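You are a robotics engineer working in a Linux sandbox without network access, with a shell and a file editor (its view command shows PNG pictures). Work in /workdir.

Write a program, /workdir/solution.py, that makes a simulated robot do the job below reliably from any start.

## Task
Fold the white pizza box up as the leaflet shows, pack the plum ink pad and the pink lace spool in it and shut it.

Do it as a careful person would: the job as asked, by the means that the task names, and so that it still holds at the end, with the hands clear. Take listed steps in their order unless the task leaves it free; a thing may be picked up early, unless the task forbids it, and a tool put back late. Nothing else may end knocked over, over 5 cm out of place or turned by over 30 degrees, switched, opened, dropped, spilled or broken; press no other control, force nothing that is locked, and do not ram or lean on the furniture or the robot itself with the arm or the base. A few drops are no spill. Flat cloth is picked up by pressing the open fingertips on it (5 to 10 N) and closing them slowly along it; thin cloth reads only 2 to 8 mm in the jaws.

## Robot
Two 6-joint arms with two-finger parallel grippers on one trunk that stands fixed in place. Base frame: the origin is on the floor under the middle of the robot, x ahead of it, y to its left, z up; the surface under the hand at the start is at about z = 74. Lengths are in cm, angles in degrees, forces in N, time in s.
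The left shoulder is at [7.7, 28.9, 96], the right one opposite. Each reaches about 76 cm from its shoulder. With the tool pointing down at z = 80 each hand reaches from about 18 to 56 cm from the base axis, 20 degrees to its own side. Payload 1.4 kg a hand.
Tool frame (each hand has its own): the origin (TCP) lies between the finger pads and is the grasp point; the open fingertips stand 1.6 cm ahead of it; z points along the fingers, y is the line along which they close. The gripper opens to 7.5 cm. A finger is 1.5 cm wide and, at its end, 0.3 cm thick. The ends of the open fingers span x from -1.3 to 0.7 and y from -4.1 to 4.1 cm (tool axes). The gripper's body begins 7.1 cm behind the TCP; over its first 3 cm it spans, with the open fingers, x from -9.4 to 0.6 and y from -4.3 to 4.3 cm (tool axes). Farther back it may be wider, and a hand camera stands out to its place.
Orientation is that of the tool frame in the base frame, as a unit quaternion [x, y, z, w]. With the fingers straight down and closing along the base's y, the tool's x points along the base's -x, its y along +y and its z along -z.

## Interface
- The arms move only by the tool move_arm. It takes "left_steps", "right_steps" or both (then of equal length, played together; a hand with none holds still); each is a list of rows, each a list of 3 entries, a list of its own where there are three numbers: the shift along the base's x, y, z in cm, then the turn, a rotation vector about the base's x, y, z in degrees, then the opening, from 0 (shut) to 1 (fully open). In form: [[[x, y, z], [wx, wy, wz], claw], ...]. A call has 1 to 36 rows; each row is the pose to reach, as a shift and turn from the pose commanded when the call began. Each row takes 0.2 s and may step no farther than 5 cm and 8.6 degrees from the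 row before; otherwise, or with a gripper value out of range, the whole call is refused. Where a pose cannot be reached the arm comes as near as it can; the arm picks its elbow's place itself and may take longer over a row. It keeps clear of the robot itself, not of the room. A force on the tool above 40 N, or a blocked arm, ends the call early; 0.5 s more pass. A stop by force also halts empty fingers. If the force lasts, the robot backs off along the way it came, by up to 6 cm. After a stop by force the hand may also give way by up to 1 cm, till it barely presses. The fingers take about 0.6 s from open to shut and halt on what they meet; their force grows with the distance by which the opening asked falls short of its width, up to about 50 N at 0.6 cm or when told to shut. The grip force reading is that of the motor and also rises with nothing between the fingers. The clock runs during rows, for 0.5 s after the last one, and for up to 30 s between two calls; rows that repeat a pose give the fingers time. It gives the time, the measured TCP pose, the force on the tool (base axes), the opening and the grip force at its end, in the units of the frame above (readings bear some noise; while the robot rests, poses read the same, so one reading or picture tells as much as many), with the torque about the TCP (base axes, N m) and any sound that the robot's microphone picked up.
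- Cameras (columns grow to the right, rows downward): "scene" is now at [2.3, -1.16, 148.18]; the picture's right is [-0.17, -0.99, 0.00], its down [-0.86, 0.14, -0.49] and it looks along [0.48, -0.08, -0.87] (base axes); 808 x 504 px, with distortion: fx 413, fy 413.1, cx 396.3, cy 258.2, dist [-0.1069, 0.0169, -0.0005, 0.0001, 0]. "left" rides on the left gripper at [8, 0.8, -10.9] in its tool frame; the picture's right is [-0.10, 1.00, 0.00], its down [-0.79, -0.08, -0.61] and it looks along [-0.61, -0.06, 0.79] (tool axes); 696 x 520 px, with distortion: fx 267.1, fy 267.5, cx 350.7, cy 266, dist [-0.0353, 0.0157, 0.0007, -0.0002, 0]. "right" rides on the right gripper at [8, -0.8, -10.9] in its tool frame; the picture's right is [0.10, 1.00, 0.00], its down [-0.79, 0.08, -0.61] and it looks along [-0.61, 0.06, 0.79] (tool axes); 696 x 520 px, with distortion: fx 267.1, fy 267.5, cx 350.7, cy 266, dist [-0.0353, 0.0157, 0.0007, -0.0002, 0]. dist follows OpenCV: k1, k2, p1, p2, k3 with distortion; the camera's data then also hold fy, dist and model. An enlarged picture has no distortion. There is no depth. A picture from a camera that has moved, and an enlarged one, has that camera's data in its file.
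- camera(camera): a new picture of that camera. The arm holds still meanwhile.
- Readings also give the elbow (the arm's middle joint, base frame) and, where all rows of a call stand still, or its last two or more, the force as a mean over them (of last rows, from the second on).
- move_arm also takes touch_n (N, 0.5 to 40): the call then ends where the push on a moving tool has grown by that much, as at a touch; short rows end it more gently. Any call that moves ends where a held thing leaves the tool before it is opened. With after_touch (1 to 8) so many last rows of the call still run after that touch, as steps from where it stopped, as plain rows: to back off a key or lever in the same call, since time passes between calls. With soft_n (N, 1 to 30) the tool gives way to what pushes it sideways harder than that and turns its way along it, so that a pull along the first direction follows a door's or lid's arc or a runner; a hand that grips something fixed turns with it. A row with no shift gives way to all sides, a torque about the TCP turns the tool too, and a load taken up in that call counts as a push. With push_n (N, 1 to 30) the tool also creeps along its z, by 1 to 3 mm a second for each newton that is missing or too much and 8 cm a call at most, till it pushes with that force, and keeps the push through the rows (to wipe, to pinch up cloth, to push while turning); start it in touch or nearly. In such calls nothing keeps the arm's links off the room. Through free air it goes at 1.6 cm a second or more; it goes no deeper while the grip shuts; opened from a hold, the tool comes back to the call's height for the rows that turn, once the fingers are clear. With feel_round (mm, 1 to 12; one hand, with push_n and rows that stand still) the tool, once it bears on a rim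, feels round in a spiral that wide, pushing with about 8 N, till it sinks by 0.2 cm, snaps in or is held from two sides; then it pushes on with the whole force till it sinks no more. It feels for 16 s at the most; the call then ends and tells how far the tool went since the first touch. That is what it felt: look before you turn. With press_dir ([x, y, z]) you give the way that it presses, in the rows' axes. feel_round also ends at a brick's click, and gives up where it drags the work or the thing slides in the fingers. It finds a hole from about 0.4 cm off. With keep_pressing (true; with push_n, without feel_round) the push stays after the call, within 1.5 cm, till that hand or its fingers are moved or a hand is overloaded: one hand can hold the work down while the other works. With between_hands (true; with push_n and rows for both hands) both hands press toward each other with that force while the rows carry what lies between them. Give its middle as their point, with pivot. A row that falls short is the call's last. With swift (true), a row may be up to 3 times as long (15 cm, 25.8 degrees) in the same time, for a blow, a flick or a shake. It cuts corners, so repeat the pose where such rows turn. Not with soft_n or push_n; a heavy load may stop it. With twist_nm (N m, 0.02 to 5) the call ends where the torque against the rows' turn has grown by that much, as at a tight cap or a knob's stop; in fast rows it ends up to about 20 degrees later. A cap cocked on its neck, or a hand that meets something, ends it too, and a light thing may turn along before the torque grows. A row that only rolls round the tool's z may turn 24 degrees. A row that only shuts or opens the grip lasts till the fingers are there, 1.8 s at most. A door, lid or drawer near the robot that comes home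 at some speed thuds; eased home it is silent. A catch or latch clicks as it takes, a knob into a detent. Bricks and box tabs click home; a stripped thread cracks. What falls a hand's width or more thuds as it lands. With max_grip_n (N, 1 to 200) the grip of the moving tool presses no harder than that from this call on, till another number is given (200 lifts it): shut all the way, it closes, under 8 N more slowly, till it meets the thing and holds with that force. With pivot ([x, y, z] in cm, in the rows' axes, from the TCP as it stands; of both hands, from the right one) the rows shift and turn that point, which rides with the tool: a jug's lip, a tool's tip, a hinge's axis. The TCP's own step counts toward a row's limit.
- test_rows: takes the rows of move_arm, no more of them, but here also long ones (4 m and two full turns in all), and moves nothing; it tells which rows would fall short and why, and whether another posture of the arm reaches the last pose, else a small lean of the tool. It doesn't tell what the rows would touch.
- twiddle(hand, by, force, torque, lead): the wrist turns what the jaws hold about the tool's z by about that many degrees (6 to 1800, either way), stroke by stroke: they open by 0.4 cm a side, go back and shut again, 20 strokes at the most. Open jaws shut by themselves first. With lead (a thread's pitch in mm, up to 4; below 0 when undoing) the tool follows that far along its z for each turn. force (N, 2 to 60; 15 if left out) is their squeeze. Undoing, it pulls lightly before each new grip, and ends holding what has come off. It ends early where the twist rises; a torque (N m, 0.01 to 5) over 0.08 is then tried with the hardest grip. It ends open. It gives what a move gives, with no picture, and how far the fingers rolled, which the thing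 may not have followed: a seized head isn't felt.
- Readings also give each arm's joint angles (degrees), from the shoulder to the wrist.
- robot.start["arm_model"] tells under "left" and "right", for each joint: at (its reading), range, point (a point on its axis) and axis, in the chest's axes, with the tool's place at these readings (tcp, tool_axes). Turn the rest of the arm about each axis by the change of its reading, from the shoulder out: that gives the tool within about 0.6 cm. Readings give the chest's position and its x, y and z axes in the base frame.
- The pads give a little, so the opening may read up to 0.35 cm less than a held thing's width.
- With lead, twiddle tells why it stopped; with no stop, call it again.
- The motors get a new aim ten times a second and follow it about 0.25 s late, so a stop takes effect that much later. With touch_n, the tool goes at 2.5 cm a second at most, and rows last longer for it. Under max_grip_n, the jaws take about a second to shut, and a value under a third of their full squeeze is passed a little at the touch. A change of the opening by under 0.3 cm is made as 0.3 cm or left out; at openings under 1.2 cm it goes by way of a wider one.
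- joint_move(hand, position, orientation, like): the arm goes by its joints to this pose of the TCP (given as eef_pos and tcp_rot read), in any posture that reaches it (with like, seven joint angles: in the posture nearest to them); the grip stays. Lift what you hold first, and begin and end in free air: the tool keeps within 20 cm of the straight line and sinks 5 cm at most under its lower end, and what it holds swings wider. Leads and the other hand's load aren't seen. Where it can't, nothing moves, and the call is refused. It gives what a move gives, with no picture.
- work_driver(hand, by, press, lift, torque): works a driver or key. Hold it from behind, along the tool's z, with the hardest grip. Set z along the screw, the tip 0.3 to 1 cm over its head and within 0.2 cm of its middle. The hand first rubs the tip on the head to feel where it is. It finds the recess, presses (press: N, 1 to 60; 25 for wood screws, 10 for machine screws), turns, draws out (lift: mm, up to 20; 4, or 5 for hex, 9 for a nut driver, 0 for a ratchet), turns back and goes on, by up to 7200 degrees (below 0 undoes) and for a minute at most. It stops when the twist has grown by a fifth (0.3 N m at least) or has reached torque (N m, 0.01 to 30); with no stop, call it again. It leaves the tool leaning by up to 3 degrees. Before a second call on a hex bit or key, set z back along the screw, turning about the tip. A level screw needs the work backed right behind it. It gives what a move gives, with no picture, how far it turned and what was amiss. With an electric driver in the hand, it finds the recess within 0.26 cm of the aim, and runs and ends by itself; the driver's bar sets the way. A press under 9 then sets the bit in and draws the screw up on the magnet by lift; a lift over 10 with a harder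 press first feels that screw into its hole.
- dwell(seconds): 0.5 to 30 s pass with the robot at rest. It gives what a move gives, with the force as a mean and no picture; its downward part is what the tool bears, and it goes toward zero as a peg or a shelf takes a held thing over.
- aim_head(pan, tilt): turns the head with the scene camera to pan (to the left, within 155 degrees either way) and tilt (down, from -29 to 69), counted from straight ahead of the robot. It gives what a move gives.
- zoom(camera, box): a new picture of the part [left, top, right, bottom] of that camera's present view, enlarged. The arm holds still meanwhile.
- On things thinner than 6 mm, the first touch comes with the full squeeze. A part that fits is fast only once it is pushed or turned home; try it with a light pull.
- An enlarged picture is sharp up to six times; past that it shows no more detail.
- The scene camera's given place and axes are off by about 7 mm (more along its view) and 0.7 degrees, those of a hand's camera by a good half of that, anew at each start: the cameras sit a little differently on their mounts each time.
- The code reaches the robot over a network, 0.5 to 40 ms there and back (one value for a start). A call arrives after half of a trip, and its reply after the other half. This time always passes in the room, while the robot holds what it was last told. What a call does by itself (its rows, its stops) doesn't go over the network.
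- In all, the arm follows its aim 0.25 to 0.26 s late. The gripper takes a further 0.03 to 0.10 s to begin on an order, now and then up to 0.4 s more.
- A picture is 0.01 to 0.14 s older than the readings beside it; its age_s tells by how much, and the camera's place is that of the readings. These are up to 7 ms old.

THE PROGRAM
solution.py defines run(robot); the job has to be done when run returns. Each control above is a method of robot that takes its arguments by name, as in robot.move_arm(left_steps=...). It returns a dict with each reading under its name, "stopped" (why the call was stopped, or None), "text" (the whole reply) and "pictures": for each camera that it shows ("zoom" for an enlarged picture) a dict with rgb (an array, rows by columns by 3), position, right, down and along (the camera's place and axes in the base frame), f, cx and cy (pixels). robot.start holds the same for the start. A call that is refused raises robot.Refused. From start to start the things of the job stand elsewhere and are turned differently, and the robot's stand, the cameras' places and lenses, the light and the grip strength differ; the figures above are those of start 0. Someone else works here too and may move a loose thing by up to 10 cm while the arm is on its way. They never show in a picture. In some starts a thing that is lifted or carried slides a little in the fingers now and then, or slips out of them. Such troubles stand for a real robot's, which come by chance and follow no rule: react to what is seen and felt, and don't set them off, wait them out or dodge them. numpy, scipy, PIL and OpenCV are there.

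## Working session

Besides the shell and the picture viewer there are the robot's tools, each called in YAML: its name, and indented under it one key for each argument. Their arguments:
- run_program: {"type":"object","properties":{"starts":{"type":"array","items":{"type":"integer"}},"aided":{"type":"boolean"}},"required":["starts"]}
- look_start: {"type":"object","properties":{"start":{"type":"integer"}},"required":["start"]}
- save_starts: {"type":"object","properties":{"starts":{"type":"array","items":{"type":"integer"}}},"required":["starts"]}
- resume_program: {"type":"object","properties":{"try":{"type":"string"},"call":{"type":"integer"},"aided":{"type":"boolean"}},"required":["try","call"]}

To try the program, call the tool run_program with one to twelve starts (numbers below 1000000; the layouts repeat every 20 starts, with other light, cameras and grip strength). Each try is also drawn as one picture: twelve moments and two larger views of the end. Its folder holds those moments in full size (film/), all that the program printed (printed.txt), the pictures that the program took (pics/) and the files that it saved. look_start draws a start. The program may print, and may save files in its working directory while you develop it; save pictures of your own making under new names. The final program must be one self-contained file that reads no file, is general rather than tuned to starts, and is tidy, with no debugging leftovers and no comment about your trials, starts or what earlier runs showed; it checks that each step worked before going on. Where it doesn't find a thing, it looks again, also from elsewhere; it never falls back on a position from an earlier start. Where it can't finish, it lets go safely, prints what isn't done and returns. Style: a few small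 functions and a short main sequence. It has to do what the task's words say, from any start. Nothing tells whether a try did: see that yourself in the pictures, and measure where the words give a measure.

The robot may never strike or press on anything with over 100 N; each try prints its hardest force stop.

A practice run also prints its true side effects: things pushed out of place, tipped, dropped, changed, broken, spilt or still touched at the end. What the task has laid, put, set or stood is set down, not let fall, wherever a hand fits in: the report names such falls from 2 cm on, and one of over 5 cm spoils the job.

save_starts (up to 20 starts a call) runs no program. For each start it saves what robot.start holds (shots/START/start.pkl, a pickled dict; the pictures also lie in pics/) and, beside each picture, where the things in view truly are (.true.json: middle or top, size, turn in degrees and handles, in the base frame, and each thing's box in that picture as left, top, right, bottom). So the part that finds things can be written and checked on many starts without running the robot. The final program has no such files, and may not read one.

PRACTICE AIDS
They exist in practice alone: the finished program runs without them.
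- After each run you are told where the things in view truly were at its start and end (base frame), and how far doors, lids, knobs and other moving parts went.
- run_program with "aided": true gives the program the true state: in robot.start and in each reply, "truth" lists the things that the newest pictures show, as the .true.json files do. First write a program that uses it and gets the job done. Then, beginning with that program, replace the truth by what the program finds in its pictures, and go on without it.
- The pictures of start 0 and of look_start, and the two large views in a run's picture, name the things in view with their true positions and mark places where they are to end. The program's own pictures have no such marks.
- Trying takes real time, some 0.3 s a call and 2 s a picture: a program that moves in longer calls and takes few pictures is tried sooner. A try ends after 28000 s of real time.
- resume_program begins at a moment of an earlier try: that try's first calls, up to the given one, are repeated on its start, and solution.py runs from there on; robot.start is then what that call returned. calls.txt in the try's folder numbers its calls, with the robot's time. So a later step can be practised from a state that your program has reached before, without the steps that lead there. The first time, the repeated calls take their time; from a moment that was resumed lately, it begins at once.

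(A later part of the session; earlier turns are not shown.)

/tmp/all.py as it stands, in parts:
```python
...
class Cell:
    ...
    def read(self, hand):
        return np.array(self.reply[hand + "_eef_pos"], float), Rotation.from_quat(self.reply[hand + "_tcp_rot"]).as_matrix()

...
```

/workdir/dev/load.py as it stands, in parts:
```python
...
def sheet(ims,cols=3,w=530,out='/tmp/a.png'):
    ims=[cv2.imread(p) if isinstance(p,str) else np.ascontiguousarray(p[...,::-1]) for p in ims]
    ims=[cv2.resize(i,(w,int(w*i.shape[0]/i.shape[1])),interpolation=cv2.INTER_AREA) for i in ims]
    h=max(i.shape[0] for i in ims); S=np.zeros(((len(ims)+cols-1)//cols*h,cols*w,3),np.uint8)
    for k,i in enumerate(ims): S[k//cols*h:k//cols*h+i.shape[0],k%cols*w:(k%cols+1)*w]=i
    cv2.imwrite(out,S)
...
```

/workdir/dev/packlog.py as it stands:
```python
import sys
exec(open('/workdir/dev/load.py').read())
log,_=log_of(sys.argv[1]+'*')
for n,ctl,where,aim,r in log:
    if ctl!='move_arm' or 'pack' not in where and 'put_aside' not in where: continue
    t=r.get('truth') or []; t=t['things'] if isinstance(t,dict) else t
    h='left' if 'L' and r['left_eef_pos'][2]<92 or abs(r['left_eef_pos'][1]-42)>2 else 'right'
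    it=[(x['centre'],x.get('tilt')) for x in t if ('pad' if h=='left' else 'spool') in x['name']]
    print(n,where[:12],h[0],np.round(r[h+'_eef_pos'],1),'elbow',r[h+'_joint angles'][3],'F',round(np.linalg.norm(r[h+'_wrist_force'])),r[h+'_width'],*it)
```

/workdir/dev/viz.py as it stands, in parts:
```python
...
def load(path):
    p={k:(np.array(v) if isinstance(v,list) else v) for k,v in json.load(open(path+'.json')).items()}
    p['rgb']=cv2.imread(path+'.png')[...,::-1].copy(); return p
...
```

resume_program:
  try: "124_start246"
  call: 392
  aided: true

```text
start 246: the program ran to its end; ended at 1162 s after 61 calls; force stops 0; side effects: none; picture: runs/126_start246/film.png
truly, at the start (base frame, cm): white pizza box middle [51.1, 12.4, 74.1], turned -169.0 degrees; plum ink pad middle [57.1, 42.5, 74.8], turned -116.0 degrees; white pizza box inside top [51.2, 12.2, 74.3], turned -169.0 degrees; pink lace spool middle [50.6, -30.6, 74.9], turned -113.0 degrees; white pizza box right front ear middle [38.3, 20.5, 74.1], turned to -0.0 degrees (shut 90.0, open 0.0); white pizza box right side middle [40.3, 10.2, 74.1], turned to 0.0 degrees (shut 90.0, open 0.0); white pizza box front wall middle [49.1, 22.5, 74.1], turned to -0.0 degrees (shut 90.0, open 0.0); white pizza box wall top middle [48.6, 25.2, 74.1], turned to -0.0 degrees (shut 90.0, open 0.0); white pizza box inner wall middle [48.1, 27.8, 74.1], turned to 0.0 degrees (shut 90.0, open 0.0); white pizza box right back ear middle [42.3, 0.1, 74.1], turned to 0.0 degrees (shut 90.0, open 0.0); white pizza box back wall middle [53.2, 2.2, 74.1], turned to -0.0 degrees (shut 90.0, open 0.0); white pizza box left front ear middle [59.9, 24.8, 74.1], turned to -0.0 degrees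 (shut 90.0, open 0.0); white pizza box left side middle [62.0, 14.5, 74.1], turned to 0.0 degrees (shut 90.0, open 0.0); white pizza box right lid wing middle [45.3, -9.6, 74.1], turned to 0.0 degrees (shut 90.0, open 0.0); white pizza box left back ear middle [64.0, 4.5, 74.1], turned to 0.0 degrees (shut 90.0, open 0.0); white pizza box lid middle [55.1, -7.4, 74.1], turned to 0.0 degrees (shut 90.0, open 0.0)
truly, at the end (base frame, cm): white pizza box middle [40.9, 5.4, 74.1], turned -174.0 degrees; plum ink pad middle [43.1, 7.9, 75.1], turned 96.0 degrees; white pizza box wall top middle [40.2, 12.9, 79.0], turned to 86.1 degrees (shut 90.0, open 0.0); white pizza box front wall middle [40.1, 13.2, 76.6], turned to 89.4 degrees (shut 90.0, open 0.0); white pizza box inner wall middle [40.2, 12.5, 76.6], turned to 93.0 degrees (shut 90.0, open 0.0); white pizza box lid flap middle [40.2, 12.1, 76.4], turned to 84.9 degrees (shut 90.0, open 0.0); white pizza box right side middle [32.4, 4.5, 76.6], turned to 90.8 degrees (shut 90.0, open 0.0); white pizza box right lid wing middle [32.9, 4.1, 76.8], turned to 92.6 degrees (shut 90.0, open 0.0); white pizza box lid middle [41.0, 4.7, 78.6], turned to 94.8 degrees (shut 90.0, open 0.0); white pizza box right back ear middle [35.8, -2.8, 76.5], turned to 89.5 degrees (shut 90.0, open 0.0)
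truly, parts that move: white pizza box right front ear turns from 90 (shut) to 0 (open) degrees: -0 at the start, -0 to 89.6 on the way, 89.6 at the end; white pizza box right side turns from 90 (shut) to 0 (open) degrees: 0 at the start, 0 to 90.8 on the way, 90.8 at the end; white pizza box front wall turns from 90 (shut) to 0 (open) degrees: -0 at the start, -0 to 90.5 on the way, 89.4 at the end; white pizza box wall top turns from 90 (shut) to 0 (open) degrees: -0 at the start, -0 to 88.8 on the way, 86.1 at the end; white pizza box inner wall turns from 90 (shut) to 0 (open) degrees: 0 at the start, 0 to 93.4 on the way, 93 at the end; white pizza box right back ear turns from 90 (shut) to 0 (open) degrees: 0 at the start, 0 to 90.1 on the way, 89.5 at the end; white pizza box back wall turns from 90 (shut) to 0 (open) degrees: -0 at the start, -0 to 90.5 on the way, 87.5 at the end; white pizza box left front ear turns from 90 (shut) to 0 (open) degrees: -0 at the start, -0 to -0 on the way, -0 at the end
#395 look [47.8 5. 16.2] [1.4 0.1 0.2] fit 1.00 back=41/42 lid=1/0
#398 look [47.8 5. 16.2] [1.4 0.1 0.2] fit 1.00
att plum [58.5 42.4 -27.4] lean 24 tilt 0 az -117
att plum [49.7 7.7 16.2] lean 24 tilt 0 az 106
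#409 look [47.8 5.1 16.2] [1.4 0.2 0.2] fit 1.00 back=41 lid=1/0
== pack the plum ink pad #392-410
MARK pack the plum ink pad 410
#411 look [47.7 5.1 16.4] [1.3 0.2 0.4] fit 1.00 back=41 lid=1/0
att pink [51.9 -30.5 -45.1] lean 24 tilt 0 az -90
att pink [46.3 0.7 16.4] lean 24 tilt 0 az -120
#424 look [47.8 5.1 16.2] [1.4 0.2 0.2] fit 1.00 back=41 lid=1/0
== pack the pink lace spool #410-425
MARK pack the pink lace spool 425
#426 look [47.8 5.1 16.2] [1.4 0.2 0.2] fit 1.00 back=41 lid=1/0
== pack the plum ink pad #425-427
MARK pack the plum ink pad 427
#429 look [47.8 5.1 16.2] [1.4 0.2 0.2] fit 1.00
#433 look [42.3 5.5 4.9] [1.4 0.2 -0.1] fit 1.00 back=41/41 lid=-0/-0
#436 look [42.2 5.3 4.2] [1.4 -0. -0.8] fit 1.00
#438 look [42.2 5.3 4.2] [1.4 -0. -0.8] fit 1.00
#453 look [42.4 5.6 5.7] [1.5 0.2 -0.3] fit 1.00 back=87 lid=95/95 flap=85/85
== shut the lid #427-453 at [42. 6. 6.] back=87 lid=95/95 
MARK shut the lid 453
calls 453 real 169s
```

```bash
cd /workdir && cat src/*.py > solution.py; python3 dev/packlog.py 126
```

```text
400 pick<pack<st l [56.6 41.9 82.2] elbow 73.1 F 2 7.49 ([57.1, 42.5, 74.8], 0)
402 pick<pack<st l [56.9 42.2 77.2] elbow 74.4 F 1 7.49 ([57.1, 42.5, 74.8], 0)
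403 pick<pack<st l [56.8 42.2 77.1] elbow 74.5 F 5 4.95 ([57.1, 42.6, 75.0], 0)
404 bring<pack<s l [48.3  7.1 83.5] elbow 89.6 F 4 4.95 ([48.5, 7.6, 81.3], 0)
405 bring<pack<s l [48.1  7.  78.2] elbow 93.0 F 1 4.95 ([48.3, 7.7, 76.1], 1)
406 bring<pack<s l [47.7  7.2 77.2] elbow 93.6 F 7 4.95 ([48.0, 7.8, 75.2], 1)
407 bring<pack<s l [48.2  7.  84.2] elbow 88.2 F 2 6.27 ([48.0, 7.8, 75.1], 0)
408 park<bring<p r [ 29.5 -41.3  97.8] elbow 100.7 F 2 7.49 ([50.6, -30.6, 74.9], 0)
414 pick<pack<st r [ 50.6 -31.4  81.3] elbow 70.6 F 2 7.49 ([50.6, -30.6, 74.9], 0)
416 pick<pack<st r [ 50.5 -31.2  76.3] elbow 74.9 F 1 7.49 ([50.6, -30.6, 74.9], 0)
417 pick<pack<st r [ 50.5 -31.2  76.3] elbow 74.8 F 1 5.31 ([50.5, -30.6, 74.9], 0)
418 bring<pack<s r [36.6 -4.  82.2] elbow 105.1 F 4 5.31 ([36.6, -2.5, 81.0], 1)
419 bring<pack<s r [44.9 -0.6 81.9] elbow 78.2 F 6 5.31 ([45.0, 0.7, 80.7], 1)
420 bring<pack<s r [44.7 -0.7 77.1] elbow 81.8 F 2 5.31 ([44.9, 0.6, 75.9], 0)
421 bring<pack<s r [44.5 -0.8 76.3] elbow 82.3 F 9 5.31 ([44.8, 0.4, 75.2], 0)
422 bring<pack<s r [44.8 -0.7 96.3] elbow 51.1 F 9 6.7 ([44.8, 0.4, 75.2], 0)
423 park<bring<p r [ 29.6 -41.1  97.7] elbow 100.6 F 4 7.49 ([44.8, 0.4, 75.2], 0)
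```

```bash
cd /workdir && cp -r src bak/src_126; for s in 241 242 256; do echo $s; cat runs/123_start$s/printed.txt; done; grep -n "joint_move" runs/123_start256/calls.txt | tr '\n' ';'; echo; grep -n "joint_move" runs/123_start241/calls.txt | tr '\n' ';'; echo; grep -n "camera" runs/123_start256/calls.txt | tail -6; wc -l runs/123_start256/calls.txt; ls runs/123_start256/pics | grep png | tr '\n' ' '
```

```text
241
Broke off an attempt to stand the near side up: out of reach, approached as far as the arm can: row 25 (row 25: the arm would meet the robot's body; short by 0.5 cm and 0.0 degrees)
242
256
Broke off an attempt to bend the near side: out of reach, approached as far as the arm can: row 25 (row 25: the arm would meet the robot's body; short by 0.6 cm and 0.0 degrees)
Broke off an attempt to pack the plum ink pad: the plum ink pad is not in the fingers
2:2 4.0 s joint_move;3:3 4.7 s joint_move;232:232 507.7 s joint_move;235:235 515.0 s joint_move;427:427 1053.5 s joint_move;436:436 1079.3 s joint_move;454:454 1131.0 s joint_move;502:502 1295.1 s joint_move;505:505 1302.6 s joint_move;
2:2 3.9 s joint_move;3:3 4.6 s joint_move;246:246 533.9 s joint_move;249:249 541.3 s joint_move;429:429 1054.2 s joint_move;435:435 1074.5 s joint_move;
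63:63 95.1 s camera
65:65 98.8 s camera
71:71 110.1 s camera
496:496 1281.1 s camera
510:510 1308.5 s camera
524:524 1337.5 s camera
563 runs/123_start256/calls.txt
000_left.png 000_right.png 000_scene.png 006_scene.png 007_zoom.png 008_zoom.png 011_left.png 013_left.png 015_left.png 018_left.png 020_left.png 023_left.png 025_left.png 028_left.png 030_left.png 033_left.png 035_left.png 038_left.png 040_left.png 043_left.png 046_zoom.png 049_right.png 051_right.png 053_right.png 056_right.png 058_right.png 061_right.png 063_right.png 066_right.png 068_right.png 071_right.png 073_right.png 076_right.png 078_right.png 081_right.png 084_zoom.png 085_zoom.png 086_zoom.png 089_left.png 099_zoom.png 100_zoom.png 103_zoom.png 115_zoom.png 117_zoom.png 140_zoom.png 143_zoom.png 157_zoom.png 160_zoom.png 178_zoom.png 181_zoom.png 197_zoom.png 200_zoom.png 211_zoom.png 214_zoom.png 226_zoom.png 229_zoom.png 251_zoom.png 253_zoom.png 266_zoom.png 268_zoom.png 279_zoom.png 281_zoom.png 295_zoom.png 297_zoom.png 309_zoom.png 312_zoom.png 332_zoom.png 334_zoom.png 341_zoom.png 343_zoom.png 359_zoom.png 361_zoom.png 376_zoom.png 378_zoom.png 385_zoom.png 387_zoom.png 403_zoom.png 405_zoom.png 411_zoom.png 413_zoom.png 427_zoom.png 429_zoom.png 446_zoom.png 448_zoom.png 461_zoom.png 463_zoom.png 494_zoom.png 496_zoom.png 500_zoom.png 513_zoom.png 516_zoom.png 524_zoom.png 527_zoom.png 536_zoom.png 539_zoom.png 547_zoom.png 550_zoom.png 553_zoom.png 554_zoom.png 556_left.png 566_zoom.png 567_zoom.png 568_zoom.png 570_left.png 579_zoom.png 580_zoom.png 581_zoom.png 582_zoom.png 583_zoom.png 585_right.png 594_zoom.png 595_zoom.png 596_zoom.png 597_zoom.png 598_zoom.png 600_zoom.png 604_zoom.png 607_zoom.png 610_zoom.png 625_zoom.png 
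```

```bash
cd /workdir && sed -n 490,535p runs/123_start256/calls.txt | tr '\n' ';'; cat > /tmp/t.py <<'E'
exec(open('/workdir/dev/load.py').read())
d='/workdir/runs/123_start256/pics/'
sheet([d+f+'.png' for f in '553_zoom 554_zoom 556_left 566_zoom 567_zoom 568_zoom 570_left 579_zoom 580_zoom'.split()],3,500,'/workdir/dev/v.png')
E
python3 /tmp/t.py
```

```text
490 1268.6 s zoom;491 1273.9 s move_arm;492 1276.8 s move_arm;493 1276.8 s zoom;494 1278.2 s zoom;495 1281.1 s move_arm;496 1281.1 s camera;497 1283.2 s move_arm;498 1286.7 s move_arm;499 1289.4 s move_arm;500 1293.7 s move_arm;501 1294.4 s move_arm;502 1295.1 s joint_move;503 1298.8 s move_arm;504 1301.9 s move_arm;505 1302.6 s joint_move;506 1302.6 s zoom;507 1305.8 s zoom;508 1306.0 s zoom;509 1308.5 s move_arm;510 1308.5 s camera;511 1310.5 s move_arm;512 1314.3 s move_arm;513 1319.6 s move_arm;514 1320.9 s move_arm;515 1322.2 s move_arm;516 1324.4 s move_arm;517 1327.7 s move_arm;518 1327.7 s zoom;519 1331.1 s zoom;520 1331.2 s zoom;521 1334.5 s zoom;522 1334.7 s zoom;523 1337.5 s move_arm;524 1337.5 s camera;525 1339.6 s move_arm;526 1343.3 s move_arm;527 1351.2 s move_arm;528 1353.9 s move_arm;529 1355.2 s move_arm;530 1356.5 s move_arm;531 1359.0 s move_arm;532 1363.7 s move_arm;533 1363.7 s zoom;534 1366.6 s zoom;535 1366.8 s zoom;
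```

View /workdir/dev/v.png

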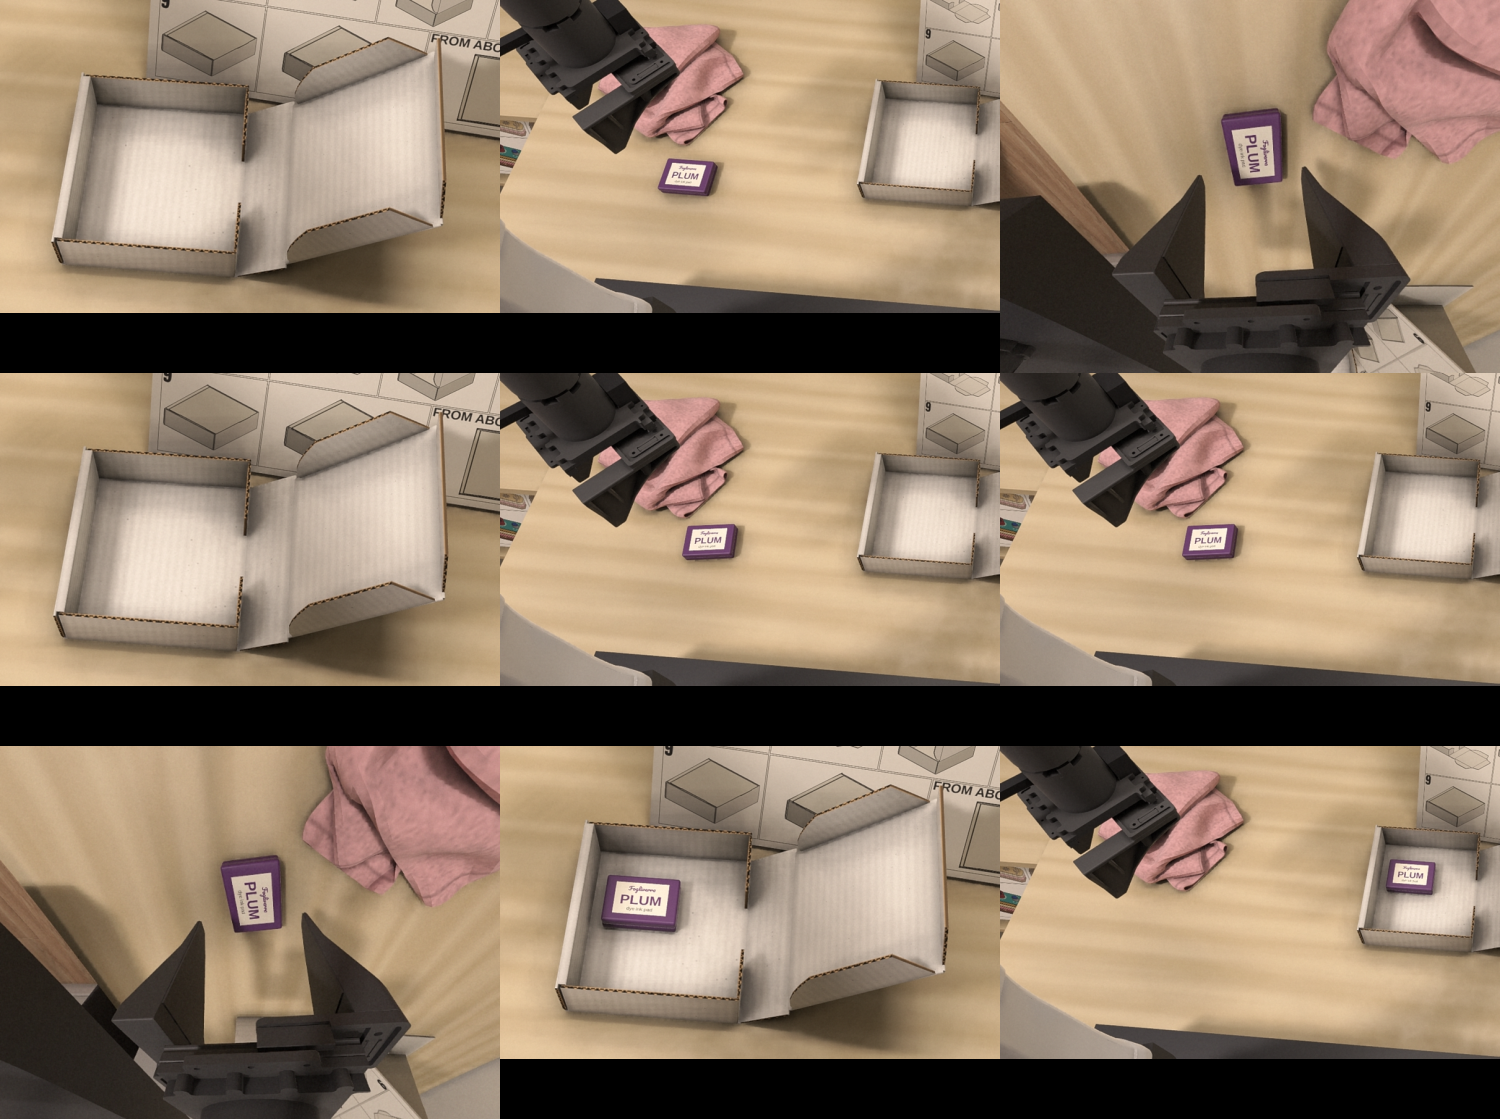

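```bash
cd /workdir && cat src/*.py > solution.py && python3 -m py_compile solution.py && grep -c "DEV LAYER" solution.py
```

```text
0
```

run_program:
  starts: [258,259,266,264,273,272,260,261,262,270,276,286]

```text
start 258: the program ran to its end; ended at 1323 s after 523 calls; force stops 0; side effects: none; picture: runs/127_start258/film.png
truly, at the start (base frame, cm): white pizza box middle [35.9, 5.8, 74.1], turned 157.0 degrees; plum ink pad middle [40.7, 32.2, 74.8], turned -90.0 degrees; white pizza box inside top [35.9, 5.7, 74.3], turned 157.0 degrees; pink lace spool middle [37.0, -38.0, 74.9], turned -86.0 degrees; white pizza box lid flap middle [24.6, -21.4, 74.1], turned to 0.0 degrees (shut 90.0, open 0.0); white pizza box right front ear middle [29.8, 19.8, 74.1], turned to -0.0 degrees (shut 90.0, open 0.0); pink t-shirt middle [56.5, 50.7, 76.2], its own corners (two of the hem, then the upper outer ends) [[58.8, 45.6, 74.3], [55.9, 51.1, 74.2], [62.7, 53.9, 74.1], [45.0, 46.3, 74.1]], the middle of its top edge [53.0, 55.2, 74.2], 22% lying open; white pizza box left lid wing middle [37.3, -16.9, 74.1], turned to 0.0 degrees (shut 90.0, open 0.0); white pizza box inner wall middle [42.0, 20.4, 74.1], turned to 0.0 degrees (shut 90.0, open 0.0); white pizza box wall top middle [41.0, 17.9, 74.1], turned to -0.0 degrees (shut 90.0, open 0.0); white pizza box front wall middle [39.9, 15.3, 74.1], turned to -0.0 degrees (shut 90.0, open 0.0); white pizza box lid middle [28.2, -12.8, 74.1], turned to -0.0 degrees (shut 90.0, open 0.0)
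truly, at the end (base frame, cm): white pizza box middle [44.6, 5.4, 74.1], turned -179.0 degrees; plum ink pad middle [47.0, 7.6, 75.1], turned -89.0 degrees; pink t-shirt middle [56.5, 50.7, 76.2], its own corners (two of the hem, then the upper outer ends) [[58.8, 45.6, 74.3], [55.9, 51.1, 74.2], [62.7, 53.9, 74.1], [45.0, 46.3, 74.1]], the middle of its top edge [53.0, 55.2, 74.2], 22% lying open; white pizza box wall top middle [44.4, 13.0, 79.0], turned to 86.9 degrees (shut 90.0, open 0.0); white pizza box front wall middle [44.4, 13.4, 76.6], turned to 89.4 degrees (shut 90.0, open 0.0); white pizza box inner wall middle [44.4, 12.7, 76.6], turned to 92.3 degrees (shut 90.0, open 0.0); white pizza box lid flap middle [44.4, 12.2, 76.4], turned to 85.1 degrees (shut 90.0, open 0.0); white pizza box right side middle [36.0, 5.3, 76.6], turned to 91.3 degrees (shut 90.0, open 0.0); white pizza box right lid wing middle [36.4, 4.8, 76.8], turned to 92.0 degrees (shut 90.0, open 0.0); white pizza box lid middle [44.6, 4.7, 78.7], turned to 94.6 degrees (shut 90.0, open 0.0)
truly, parts that move: white pizza box lid flap turns from 90 (shut) to 0 (open) degrees: 0 at the start, -5.5 to 107.9 on the way, 85.1 at the end; white pizza box right front ear turns from 90 (shut) to 0 (open) degrees: -0 at the start, -74.8 to 153 on the way, 89.6 at the end; white pizza box left lid wing turns from 90 (shut) to 0 (open) degrees: 0 at the start, 0 to 153.8 on the way, 91.7 at the end; white pizza box inner wall turns from 90 (shut) to 0 (open) degrees: 0 at the start, 0 to 108.7 on the way, 92.3 at the end; white pizza box wall top turns from 90 (shut) to 0 (open) degrees: -0 at the start, -0.1 to 89 on the way, 86.9 at the end; white pizza box front wall turns from 90 (shut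) to 0 (open) degrees: -0 at the start, -1.9 to 91.4 on the way, 89.4 at the end; white pizza box lid turns from 90 (shut) to 0 (open) degrees: -0 at the start, -2 to 94.6 on the way, 94.6 at the end; white pizza box right side turns from 90 (shut) to 0 (open) degrees: 0 at the start, 0 to 159.6 on the way, 91.3 at the end

start 259: the program ran to its end; ended at 1110 s after 432 calls; force stops 0; side effects: none; picture: runs/127_start259/film.png
truly, at the start (base frame, cm): white pizza box middle [35.8, -14.7, 74.1], turned 164.0 degrees; plum ink pad middle [44.8, 18.7, 74.8], turned -110.0 degrees; white pizza box inside top [35.8, -14.9, 74.3], turned 164.0 degrees; pink lace spool middle [45.4, -48.9, 74.9], turned -109.0 degrees; white pizza box lid flap middle [27.7, -43.0, 74.1], turned to 0.0 degrees (shut 90.0, open 0.0); white pizza box lid middle [30.3, -34.1, 74.1], turned to -0.0 degrees (shut 90.0, open 0.0); white pizza box left lid wing middle [39.8, -37.1, 74.1], turned to 0.0 degrees (shut 90.0, open 0.0); white pizza box right lid wing middle [20.5, -31.6, 74.1], turned to 0.0 degrees (shut 90.0, open 0.0); pink t-shirt middle [61.5, 40.7, 76.2], its own corners (two of the hem, then the upper outer ends) [[63.8, 35.6, 74.3], [60.9, 41.1, 74.2], [67.7, 43.9, 74.1], [50.0, 36.3, 74.1]], the middle of its top edge [58.0, 45.2, 74.2], 22% lying open; white pizza box back wall middle [33.0, -24.6, 74.1], turned to -0.0 degrees (shut 90.0, open 0.0); white pizza box left back ear middle [43.6, -27.6, 74.1], turned to 0.0 degrees (shut 90.0, open 0.0); white pizza box right back ear middle [22.4, -21.5, 74.1], turned to 0.0 degrees (shut 90.0, open 0.0); white pizza box inner wall middle [40.1, 0.4, 74.1], turned to -0.0 degrees (shut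 90.0, open 0.0); white pizza box right front ear middle [28.1, -1.6, 74.1], turned to -0.0 degrees (shut 90.0, open 0.0)
truly, at the end (base frame, cm): white pizza box middle [43.2, 4.9, 74.1], turned -179.0 degrees; plum ink pad middle [45.8, 6.8, 75.1], turned -89.0 degrees; white pizza box wall top middle [43.1, 12.5, 79.0], turned to 88.1 degrees (shut 90.0, open 0.0); white pizza box front wall middle [43.1, 12.8, 76.6], turned to 89.4 degrees (shut 90.0, open 0.0); white pizza box inner wall middle [43.1, 12.1, 76.6], turned to 91.2 degrees (shut 90.0, open 0.0); white pizza box lid flap middle [43.1, 11.6, 76.3], turned to 84.5 degrees (shut 90.0, open 0.0); pink t-shirt middle [61.5, 40.7, 76.2], its own corners (two of the hem, then the upper outer ends) [[63.8, 35.6, 74.3], [60.9, 41.1, 74.2], [67.7, 43.9, 74.1], [50.0, 36.3, 74.1]], the middle of its top edge [58.0, 45.2, 74.2], 22% lying open; white pizza box right side middle [34.6, 4.7, 76.6], turned to 91.3 degrees (shut 90.0, open 0.0); white pizza box right lid wing middle [35.1, 4.2, 76.8], turned to 92.2 degrees (shut 90.0, open 0.0); white pizza box lid middle [43.2, 4.2, 78.6], turned to 95.0 degrees (shut 90.0, open 0.0)
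truly, parts that move: white pizza box lid flap turns from 90 (shut) to 0 (open) degrees: 0 at the start, -7.2 to 110.9 on the way, 84.5 at the end; white pizza box lid turns from 90 (shut) to 0 (open) degrees: -0 at the start, -0.4 to 95 on the way, 95 at the end; white pizza box left lid wing turns from 90 (shut) to 0 (open) degrees: 0 at the start, 0 to 153.9 on the way, 91.7 at the end; white pizza box right lid wing turns from 90 (shut) to 0 (open) degrees: 0 at the start, 0 to 154.8 on the way, 92.2 at the end; white pizza box back wall turns from 90 (shut) to 0 (open) degrees: -0 at the start, -1.3 to 90.6 on the way, 87.5 at the end; white pizza box left back ear turns from 90 (shut) to 0 (open) degrees: 0 at the start, -74 to 152.2 on the way, 90.1 at the end; white pizza box right back ear turns from 90 (shut) to 0 (open) degrees: 0 at the start, -63.8 to 152 on the way, 90.1 at the end; white pizza box inner wall turns from 90 (shut) to 0 (open) degrees: -0 at the start, -0 to 107.8 on the way, 91.2 at the end

start 266: the program ran to its end; ended at 1134 s after 448 calls; force stops 0; side effects: none; picture: runs/127_start266/film.png
truly, at the start (base frame, cm): white pizza box middle [51.1, 12.4, 74.1], turned -169.0 degrees; plum ink pad middle [57.1, 42.5, 74.8], turned -116.0 degrees; white pizza box inside top [51.2, 12.2, 74.3], turned -169.0 degrees; pink lace spool middle [50.6, -30.6, 74.9], turned -113.0 degrees; white pizza box right front ear middle [38.3, 20.5, 74.1], turned to -0.0 degrees (shut 90.0, open 0.0); white pizza box right lid wing middle [45.3, -9.6, 74.1], turned to 0.0 degrees (shut 90.0, open 0.0); white pizza box right back ear middle [42.3, 0.1, 74.1], turned to 0.0 degrees (shut 90.0, open 0.0); white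 pizza box right side middle [40.3, 10.2, 74.1], turned to 0.0 degrees (shut 90.0, open 0.0); white pizza box front wall middle [49.1, 22.5, 74.1], turned to -0.0 degrees (shut 90.0, open 0.0); white pizza box wall top middle [48.6, 25.2, 74.1], turned to -0.0 degrees (shut 90.0, open 0.0); white pizza box inner wall middle [48.1, 27.8, 74.1], turned to 0.0 degrees (shut 90.0, open 0.0); white pizza box lid middle [55.1, -7.4, 74.1], turned to 0.0 degrees (shut 90.0, open 0.0); white pizza box back wall middle [53.2, 2.2, 74.1], turned to -0.0 degrees (shut 90.0, open 0.0); white pizza box lid flap middle [56.9, -16.5, 74.1], turned to 0.0 degrees (shut 90.0, open 0.0); white pizza box left front ear middle [59.9, 24.8, 74.1], turned to -0.0 degrees (shut 90.0, open 0.0); white pizza box left side middle [62.0, 14.5, 74.1], turned to 0.0 degrees (shut 90.0, open 0.0)
truly, at the end (base frame, cm): white pizza box middle [40.7, 5.8, 74.1], turned -177.0 degrees; plum ink pad middle [43.1, 8.7, 75.1], turned 93.0 degrees; white pizza box wall top middle [40.3, 13.4, 79.0], turned to 88.4 degrees (shut 90.0, open 0.0); white pizza box front wall middle [40.3, 13.7, 76.6], turned to 89.4 degrees (shut 90.0, open 0.0); white pizza box inner wall middle [40.4, 13.0, 76.6], turned to 90.9 degrees (shut 90.0, open 0.0); white pizza box lid flap middle [40.4, 12.6, 76.3], turned to 84.5 degrees (shut 90.0, open 0.0); white pizza box right side middle [32.2, 5.4, 76.6], turned to 91.5 degrees (shut 90.0, open 0.0); white pizza box right lid wing middle [32.7, 4.9, 76.8], turned to 92.8 degrees (shut 90.0, open 0.0); white pizza box lid middle [40.8, 5.1, 78.6], turned to 95.0 degrees (shut 90.0, open 0.0); white pizza box left side middle [49.3, 6.2, 76.6], turned to 91.5 degrees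 (shut 90.0, open 0.0); white pizza box left lid wing middle [48.9, 5.7, 76.8], turned to 92.0 degrees (shut 90.0, open 0.0)
truly, parts that move: white pizza box right front ear turns from 90 (shut) to 0 (open) degrees: -0 at the start, -70.7 to 152.4 on the way, 89.6 at the end; white pizza box right lid wing turns from 90 (shut) to 0 (open) degrees: 0 at the start, 0 to 155.6 on the way, 92.8 at the end; white pizza box right back ear turns from 90 (shut) to 0 (open) degrees: 0 at the start, -70.7 to 151.9 on the way, 90.1 at the end; white pizza box right side turns from 90 (shut) to 0 (open) degrees: 0 at the start, -0.1 to 158.3 on the way, 91.5 at the end; white pizza box front wall turns from 90 (shut) to 0 (open) degrees: -0 at the start, -1.8 to 91.3 on the way, 89.4 at the end; white pizza box wall top turns from 90 (shut) to 0 (open) degrees: -0 at the start, -0.1 to 97.5 on the way, 88.4 at the end; white pizza box inner wall turns from 90 (shut) to 0 (open) degrees: 0 at the start, 0 to 109.1 on the way, 90.9 at the end; white pizza box lid turns from 90 (shut) to 0 (open) degrees: 0 at the start, -1.6 to 95 on the way, 95 at the end

start 264: the program ran to its end; ended at 1209 s after 487 calls; force stops 1, the hardest at 40 N; side effects: none; picture: runs/127_start264/film.png
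truly, at the start (base frame, cm): white pizza box middle [42.4, -6.3, 74.1], turned -180.0 degrees; plum ink pad middle [50.5, 22.3, 74.8], turned -97.0 degrees; white pizza box inside top [42.4, -6.5, 74.3], turned -180.0 degrees; pink lace spool middle [53.0, -41.4, 74.9], turned -101.0 degrees; white pizza box right back ear middle [31.4, -16.6, 74.1], turned to 0.0 degrees (shut 90.0, open 0.0); white pizza box right lid wing middle [32.4, -26.8, 74.1], turned to 0.0 degrees (shut 90.0, open 0.0); white pizza box back wall middle [42.4, -16.7, 74.1], turned to -0.0 degrees (shut 90.0, open 0.0); white pizza box lid middle [42.5, -26.5, 74.1], turned to 0.0 degrees (shut 90.0, open 0.0); white pizza box right side middle [31.4, -6.3, 74.1], turned to 0.0 degrees (shut 90.0, open 0.0); white pizza box lid flap middle [42.5, -35.8, 74.1], turned to 0.0 degrees (shut 90.0, open 0.0); white pizza box left lid wing middle [52.5, -26.7, 74.1], turned to 0.0 degrees (shut 90.0, open 0.0); white pizza box left back ear middle [53.5, -16.6, 74.1], turned to 0.0 degrees (shut 90.0, open 0.0); white pizza box left side middle [53.5, -6.3, 74.1], turned to 0.0 degrees (shut 90.0, open 0.0); white pizza box right front ear middle [31.3, 4.1, 74.1], turned to -0.0 degrees (shut 90.0, open 0.0); white pizza box front wall middle [42.4, 4.0, 74.1], turned to -0.0 degrees (shut 90.0, open 0.0); white pizza box wall top middle [42.4, 6.7, 74.1], turned to -0.0 degrees (shut 90.0, open 0.0)
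truly, at the end (base frame, cm): white pizza box middle [45.1, 4.6, 74.1], turned -177.0 degrees; plum ink pad middle [47.9, 6.7, 75.1], turned -87.0 degrees; white pizza box wall top middle [44.8, 12.2, 79.0], turned to 89.7 degrees (shut 90.0, open 0.0); white pizza box front wall middle [44.8, 12.5, 76.6], turned to 89.5 degrees (shut 90.0, open 0.0); white pizza box inner wall middle [44.8, 11.8, 76.6], turned to 90.8 degrees (shut 90.0, open 0.0); white pizza box lid flap middle [44.8, 11.4, 76.3], turned to 83.2 degrees (shut 90.0, open 0.0); white pizza box right side middle [36.5, 4.2, 76.6], turned to 91.5 degrees (shut 90.0, open 0.0); white pizza box right lid wing middle [37.0, 3.7, 76.8], turned to 91.6 degrees (shut 90.0, open 0.0); pink t-shirt middle [66.5, 45.7, 76.2], its own corners (two of the hem, then the upper outer ends) [[68.8, 40.6, 74.3], [65.9, 46.1, 74.2], [72.7, 48.9, 74.1], [55.0, 41.3, 74.1]], the middle of its top edge [63.0, 50.2, 74.2], 22% lying open; white pizza box lid middle [45.2, 3.9, 78.6], turned to 95.0 degrees (shut 90.0, open 0.0)
truly, parts that move: white pizza box right back ear turns from 90 (shut) to 0 (open) degrees: 0 at the start, -67.4 to 151.9 on the way, 90.1 at the end; white pizza box right lid wing turns from 90 (shut) to 0 (open) degrees: 0 at the start, 0 to 155.2 on the way, 91.6 at the end; white pizza box back wall turns from 90 (shut) to 0 (open) degrees: -0 at the start, -2.2 to 90.6 on the way, 87.5 at the end; white pizza box lid turns from 90 (shut) to 0 (open) degrees: 0 at the start, -2.2 to 95 on the way, 95 at the end; white pizza box right side turns from 90 (shut) to 0 (open) degrees: 0 at the start, -0.1 to 157.3 on the way, 91.5 at the end; white pizza box lid flap turns from 90 (shut) to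 0 (open) degrees: 0 at the start, -9.8 to 105.2 on the way, 83.2 at the end; white pizza box left lid wing turns from 90 (shut) to 0 (open) degrees: 0 at the start, 0 to 152.8 on the way, 89.8 at the end; white pizza box left back ear turns from 90 (shut) to 0 (open) degrees: 0 at the start, -71.6 to 152.4 on the way, 90.1 at the end
Broke off an attempt to crease the near side: stopped in row 4 (right hand): the force on the tool passed its limit at 40 N (the readings are from after the stop); the commanded pose is now the measured one

start 273: the program ran to its end; ended at 1120 s after 446 calls; force stops 0; side effects: none; picture: runs/127_start273/film.png
truly, at the start (base frame, cm): white pizza box middle [42.5, -7.5, 74.1], turned -163.0 degrees; plum ink pad middle [46.6, 20.8, 74.8], turned -114.0 degrees; white pizza box inside top [42.6, -7.7, 74.3], turned -163.0 degrees; pink lace spool middle [49.4, -49.7, 74.9], turned -99.0 degrees; white pizza box right lid wing middle [38.8, -29.9, 74.1], turned to 0.0 degrees (shut 90.0, open 0.0); white pizza box lid flap middle [51.0, -35.7, 74.1], turned to 0.0 degrees (shut 90.0, open 0.0); white pizza box inner wall middle [38.0, 7.6, 74.1], turned to 0.0 degrees (shut 90.0, open 0.0); pink t-shirt middle [66.5, 40.7, 76.2], its own corners (two of the hem, then the upper outer ends) [[68.8, 35.6, 74.3], [65.9, 41.1, 74.2], [72.7, 43.9, 74.1], [55.0, 36.3, 74.1]], the middle of its top edge [63.0, 45.2, 74.2], 22% lying open; white pizza box lid middle [48.3, -26.8, 74.1], turned to 0.0 degrees (shut 90.0, open 0.0); white pizza box right back ear middle [34.9, -20.5, 74.1], turned to 0.0 degrees (shut 90.0, open 0.0); white pizza box wall top middle [38.8, 5.0, 74.1], turned to -0.0 degrees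 (shut 90.0, open 0.0)
truly, at the end (base frame, cm): white pizza box middle [44.2, 6.5, 74.1], turned -177.0 degrees; plum ink pad middle [46.7, 8.9, 75.1], turned -87.0 degrees; white pizza box wall top middle [43.8, 14.1, 79.0], turned to 89.7 degrees (shut 90.0, open 0.0); white pizza box front wall middle [43.8, 14.4, 76.6], turned to 89.4 degrees (shut 90.0, open 0.0); white pizza box inner wall middle [43.9, 13.7, 76.6], turned to 89.8 degrees (shut 90.0, open 0.0); white pizza box lid flap middle [43.9, 13.2, 76.4], turned to 84.7 degrees (shut 90.0, open 0.0); white pizza box right side middle [35.7, 6.0, 76.6], turned to 91.5 degrees (shut 90.0, open 0.0); white pizza box right lid wing middle [36.1, 5.6, 76.8], turned to 92.3 degrees (shut 90.0, open 0.0); white pizza box lid middle [44.3, 5.8, 78.7], turned to 94.6 degrees (shut 90.0, open 0.0); pink t-shirt middle [66.5, 40.7, 76.2], its own corners (two of the hem, then the upper outer ends) [[68.8, 35.6, 74.3], [65.9, 41.1, 74.2], [72.7, 43.9, 74.1], [55.0, 36.3, 74.1]], the middle of its top edge [63.0, 45.2, 74.2], 22% lying open
truly, parts that move: white pizza box right lid wing turns from 90 (shut) to 0 (open) degrees: 0 at the start, 0 to 155.2 on the way, 92.3 at the end; white pizza box lid flap turns from 90 (shut) to 0 (open) degrees: 0 at the start, -8.9 to 110.5 on the way, 84.7 at the end; white pizza box inner wall turns from 90 (shut) to 0 (open) degrees: 0 at the start, 0 to 109.1 on the way, 89.8 at the end; white pizza box lid turns from 90 (shut) to 0 (open) degrees: 0 at the start, -0.4 to 94.6 on the way, 94.6 at the end; white pizza box right back ear turns from 90 (shut) to 0 (open) degrees: 0 at the start, -73 to 152.5 on the way, 90.1 at the end; white pizza box wall top turns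 from 90 (shut) to 0 (open) degrees: -0 at the start, -0.1 to 98.5 on the way, 89.7 at the end; white pizza box back wall turns from 90 (shut) to 0 (open) degrees: -0 at the start, -1.6 to 90.6 on the way, 87.5 at the end; white pizza box right side turns from 90 (shut) to 0 (open) degrees: 0 at the start, 0 to 159.1 on the way, 91.5 at the end

start 272: the program ran to its end; ended at 1213 s after 483 calls; force stops 0; side effects: none; picture: runs/127_start272/film.png
truly, at the start (base frame, cm): white pizza box middle [43.2, 2.1, 74.1], turned -172.0 degrees; plum ink pad middle [53.0, 27.7, 74.8], turned -77.0 degrees; white pizza box inside top [43.2, 1.9, 74.3], turned -172.0 degrees; pink lace spool middle [51.9, -35.6, 74.9], turned -102.0 degrees; pink t-shirt middle [66.5, 50.7, 76.2], its own corners (two of the hem, then the upper outer ends) [[68.8, 45.7, 74.3], [65.9, 51.1, 74.2], [72.7, 54.0, 74.1], [55.0, 46.3, 74.1]], the middle of its top edge [63.0, 55.3, 74.2], 22% lying open; white pizza box right lid wing middle [36.2, -19.6, 74.1], turned to 0.0 degrees (shut 90.0, open 0.0); white pizza box lid flap middle [47.4, -27.1, 74.1], turned to 0.0 degrees (shut 90.0, open 0.0); white pizza box inner wall middle [41.0, 17.7, 74.1], turned to 0.0 degrees (shut 90.0, open 0.0); white pizza box wall top middle [41.4, 15.0, 74.1], turned to -0.0 degrees (shut 90.0, open 0.0); white pizza box lid middle [46.0, -17.9, 74.1], turned to 0.0 degrees (shut 90.0, open 0.0)
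truly, at the end (base frame, cm): white pizza box middle [44.6, 6.4, 74.1], turned -175.0 degrees; plum ink pad middle [47.1, 8.8, 75.1], turned -85.0 degrees; white pizza box wall top middle [44.0, 14.0, 79.0], turned to 89.3 degrees (shut 90.0, open 0.0); white pizza box front wall middle [43.9, 14.3, 76.6], turned to 89.4 degrees (shut 90.0, open 0.0); white pizza box inner wall middle [44.0, 13.6, 76.6], turned to 90.1 degrees (shut 90.0, open 0.0); white pizza box lid flap middle [44.0, 13.1, 76.3], turned to 84.5 degrees (shut 90.0, open 0.0); pink t-shirt middle [66.5, 50.7, 76.2], its own corners (two of the hem, then the upper outer ends) [[68.8, 45.7, 74.3], [65.9, 51.1, 74.2], [72.7, 54.0, 74.1], [55.0, 46.3, 74.1]], the middle of its top edge [63.0, 55.3, 74.2], 22% lying open; white pizza box right side middle [36.1, 5.6, 76.6], turned to 91.4 degrees (shut 90.0, open 0.0); white pizza box right lid wing middle [36.6, 5.2, 76.8], turned to 92.2 degrees (shut 90.0, open 0.0); white pizza box lid middle [44.7, 5.7, 78.6], turned to 94.9 degrees (shut 90.0, open 0.0)
truly, parts that move: white pizza box right lid wing turns from 90 (shut) to 0 (open) degrees: 0 at the start, 0 to 155 on the way, 92.2 at the end; white pizza box lid flap turns from 90 (shut) to 0 (open) degrees: 0 at the start, -8.4 to 110.8 on the way, 84.5 at the end; white pizza box inner wall turns from 90 (shut) to 0 (open) degrees: 0 at the start, 0 to 105.2 on the way, 90.1 at the end; white pizza box wall top turns from 90 (shut) to 0 (open) degrees: -0 at the start, -0.1 to 97.5 on the way, 89.3 at the end; white pizza box lid turns from 90 (shut) to 0 (open) degrees: 0 at the start, -0.4 to 94.9 on the way, 94.9 at the end; white pizza box right front ear turns from 90 (shut) to 0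 (open) degrees: -0 at the start, -63.9 to 152.3 on the way, 89.6 at the end; white pizza box front wall turns from 90 (shut) to 0 (open) degrees: -0 at the start, -2.3 to 91.4 on the way, 89.4 at the end; white pizza box right back ear turns from 90 (shut) to 0 (open) degrees: 0 at the start, -63.8 to 152.3 on the way, 89.5 at the end

start 260: the program ran to its end; ended at 1094 s after 424 calls; force stops 0; side effects: none; picture: runs/127_start260/film.png
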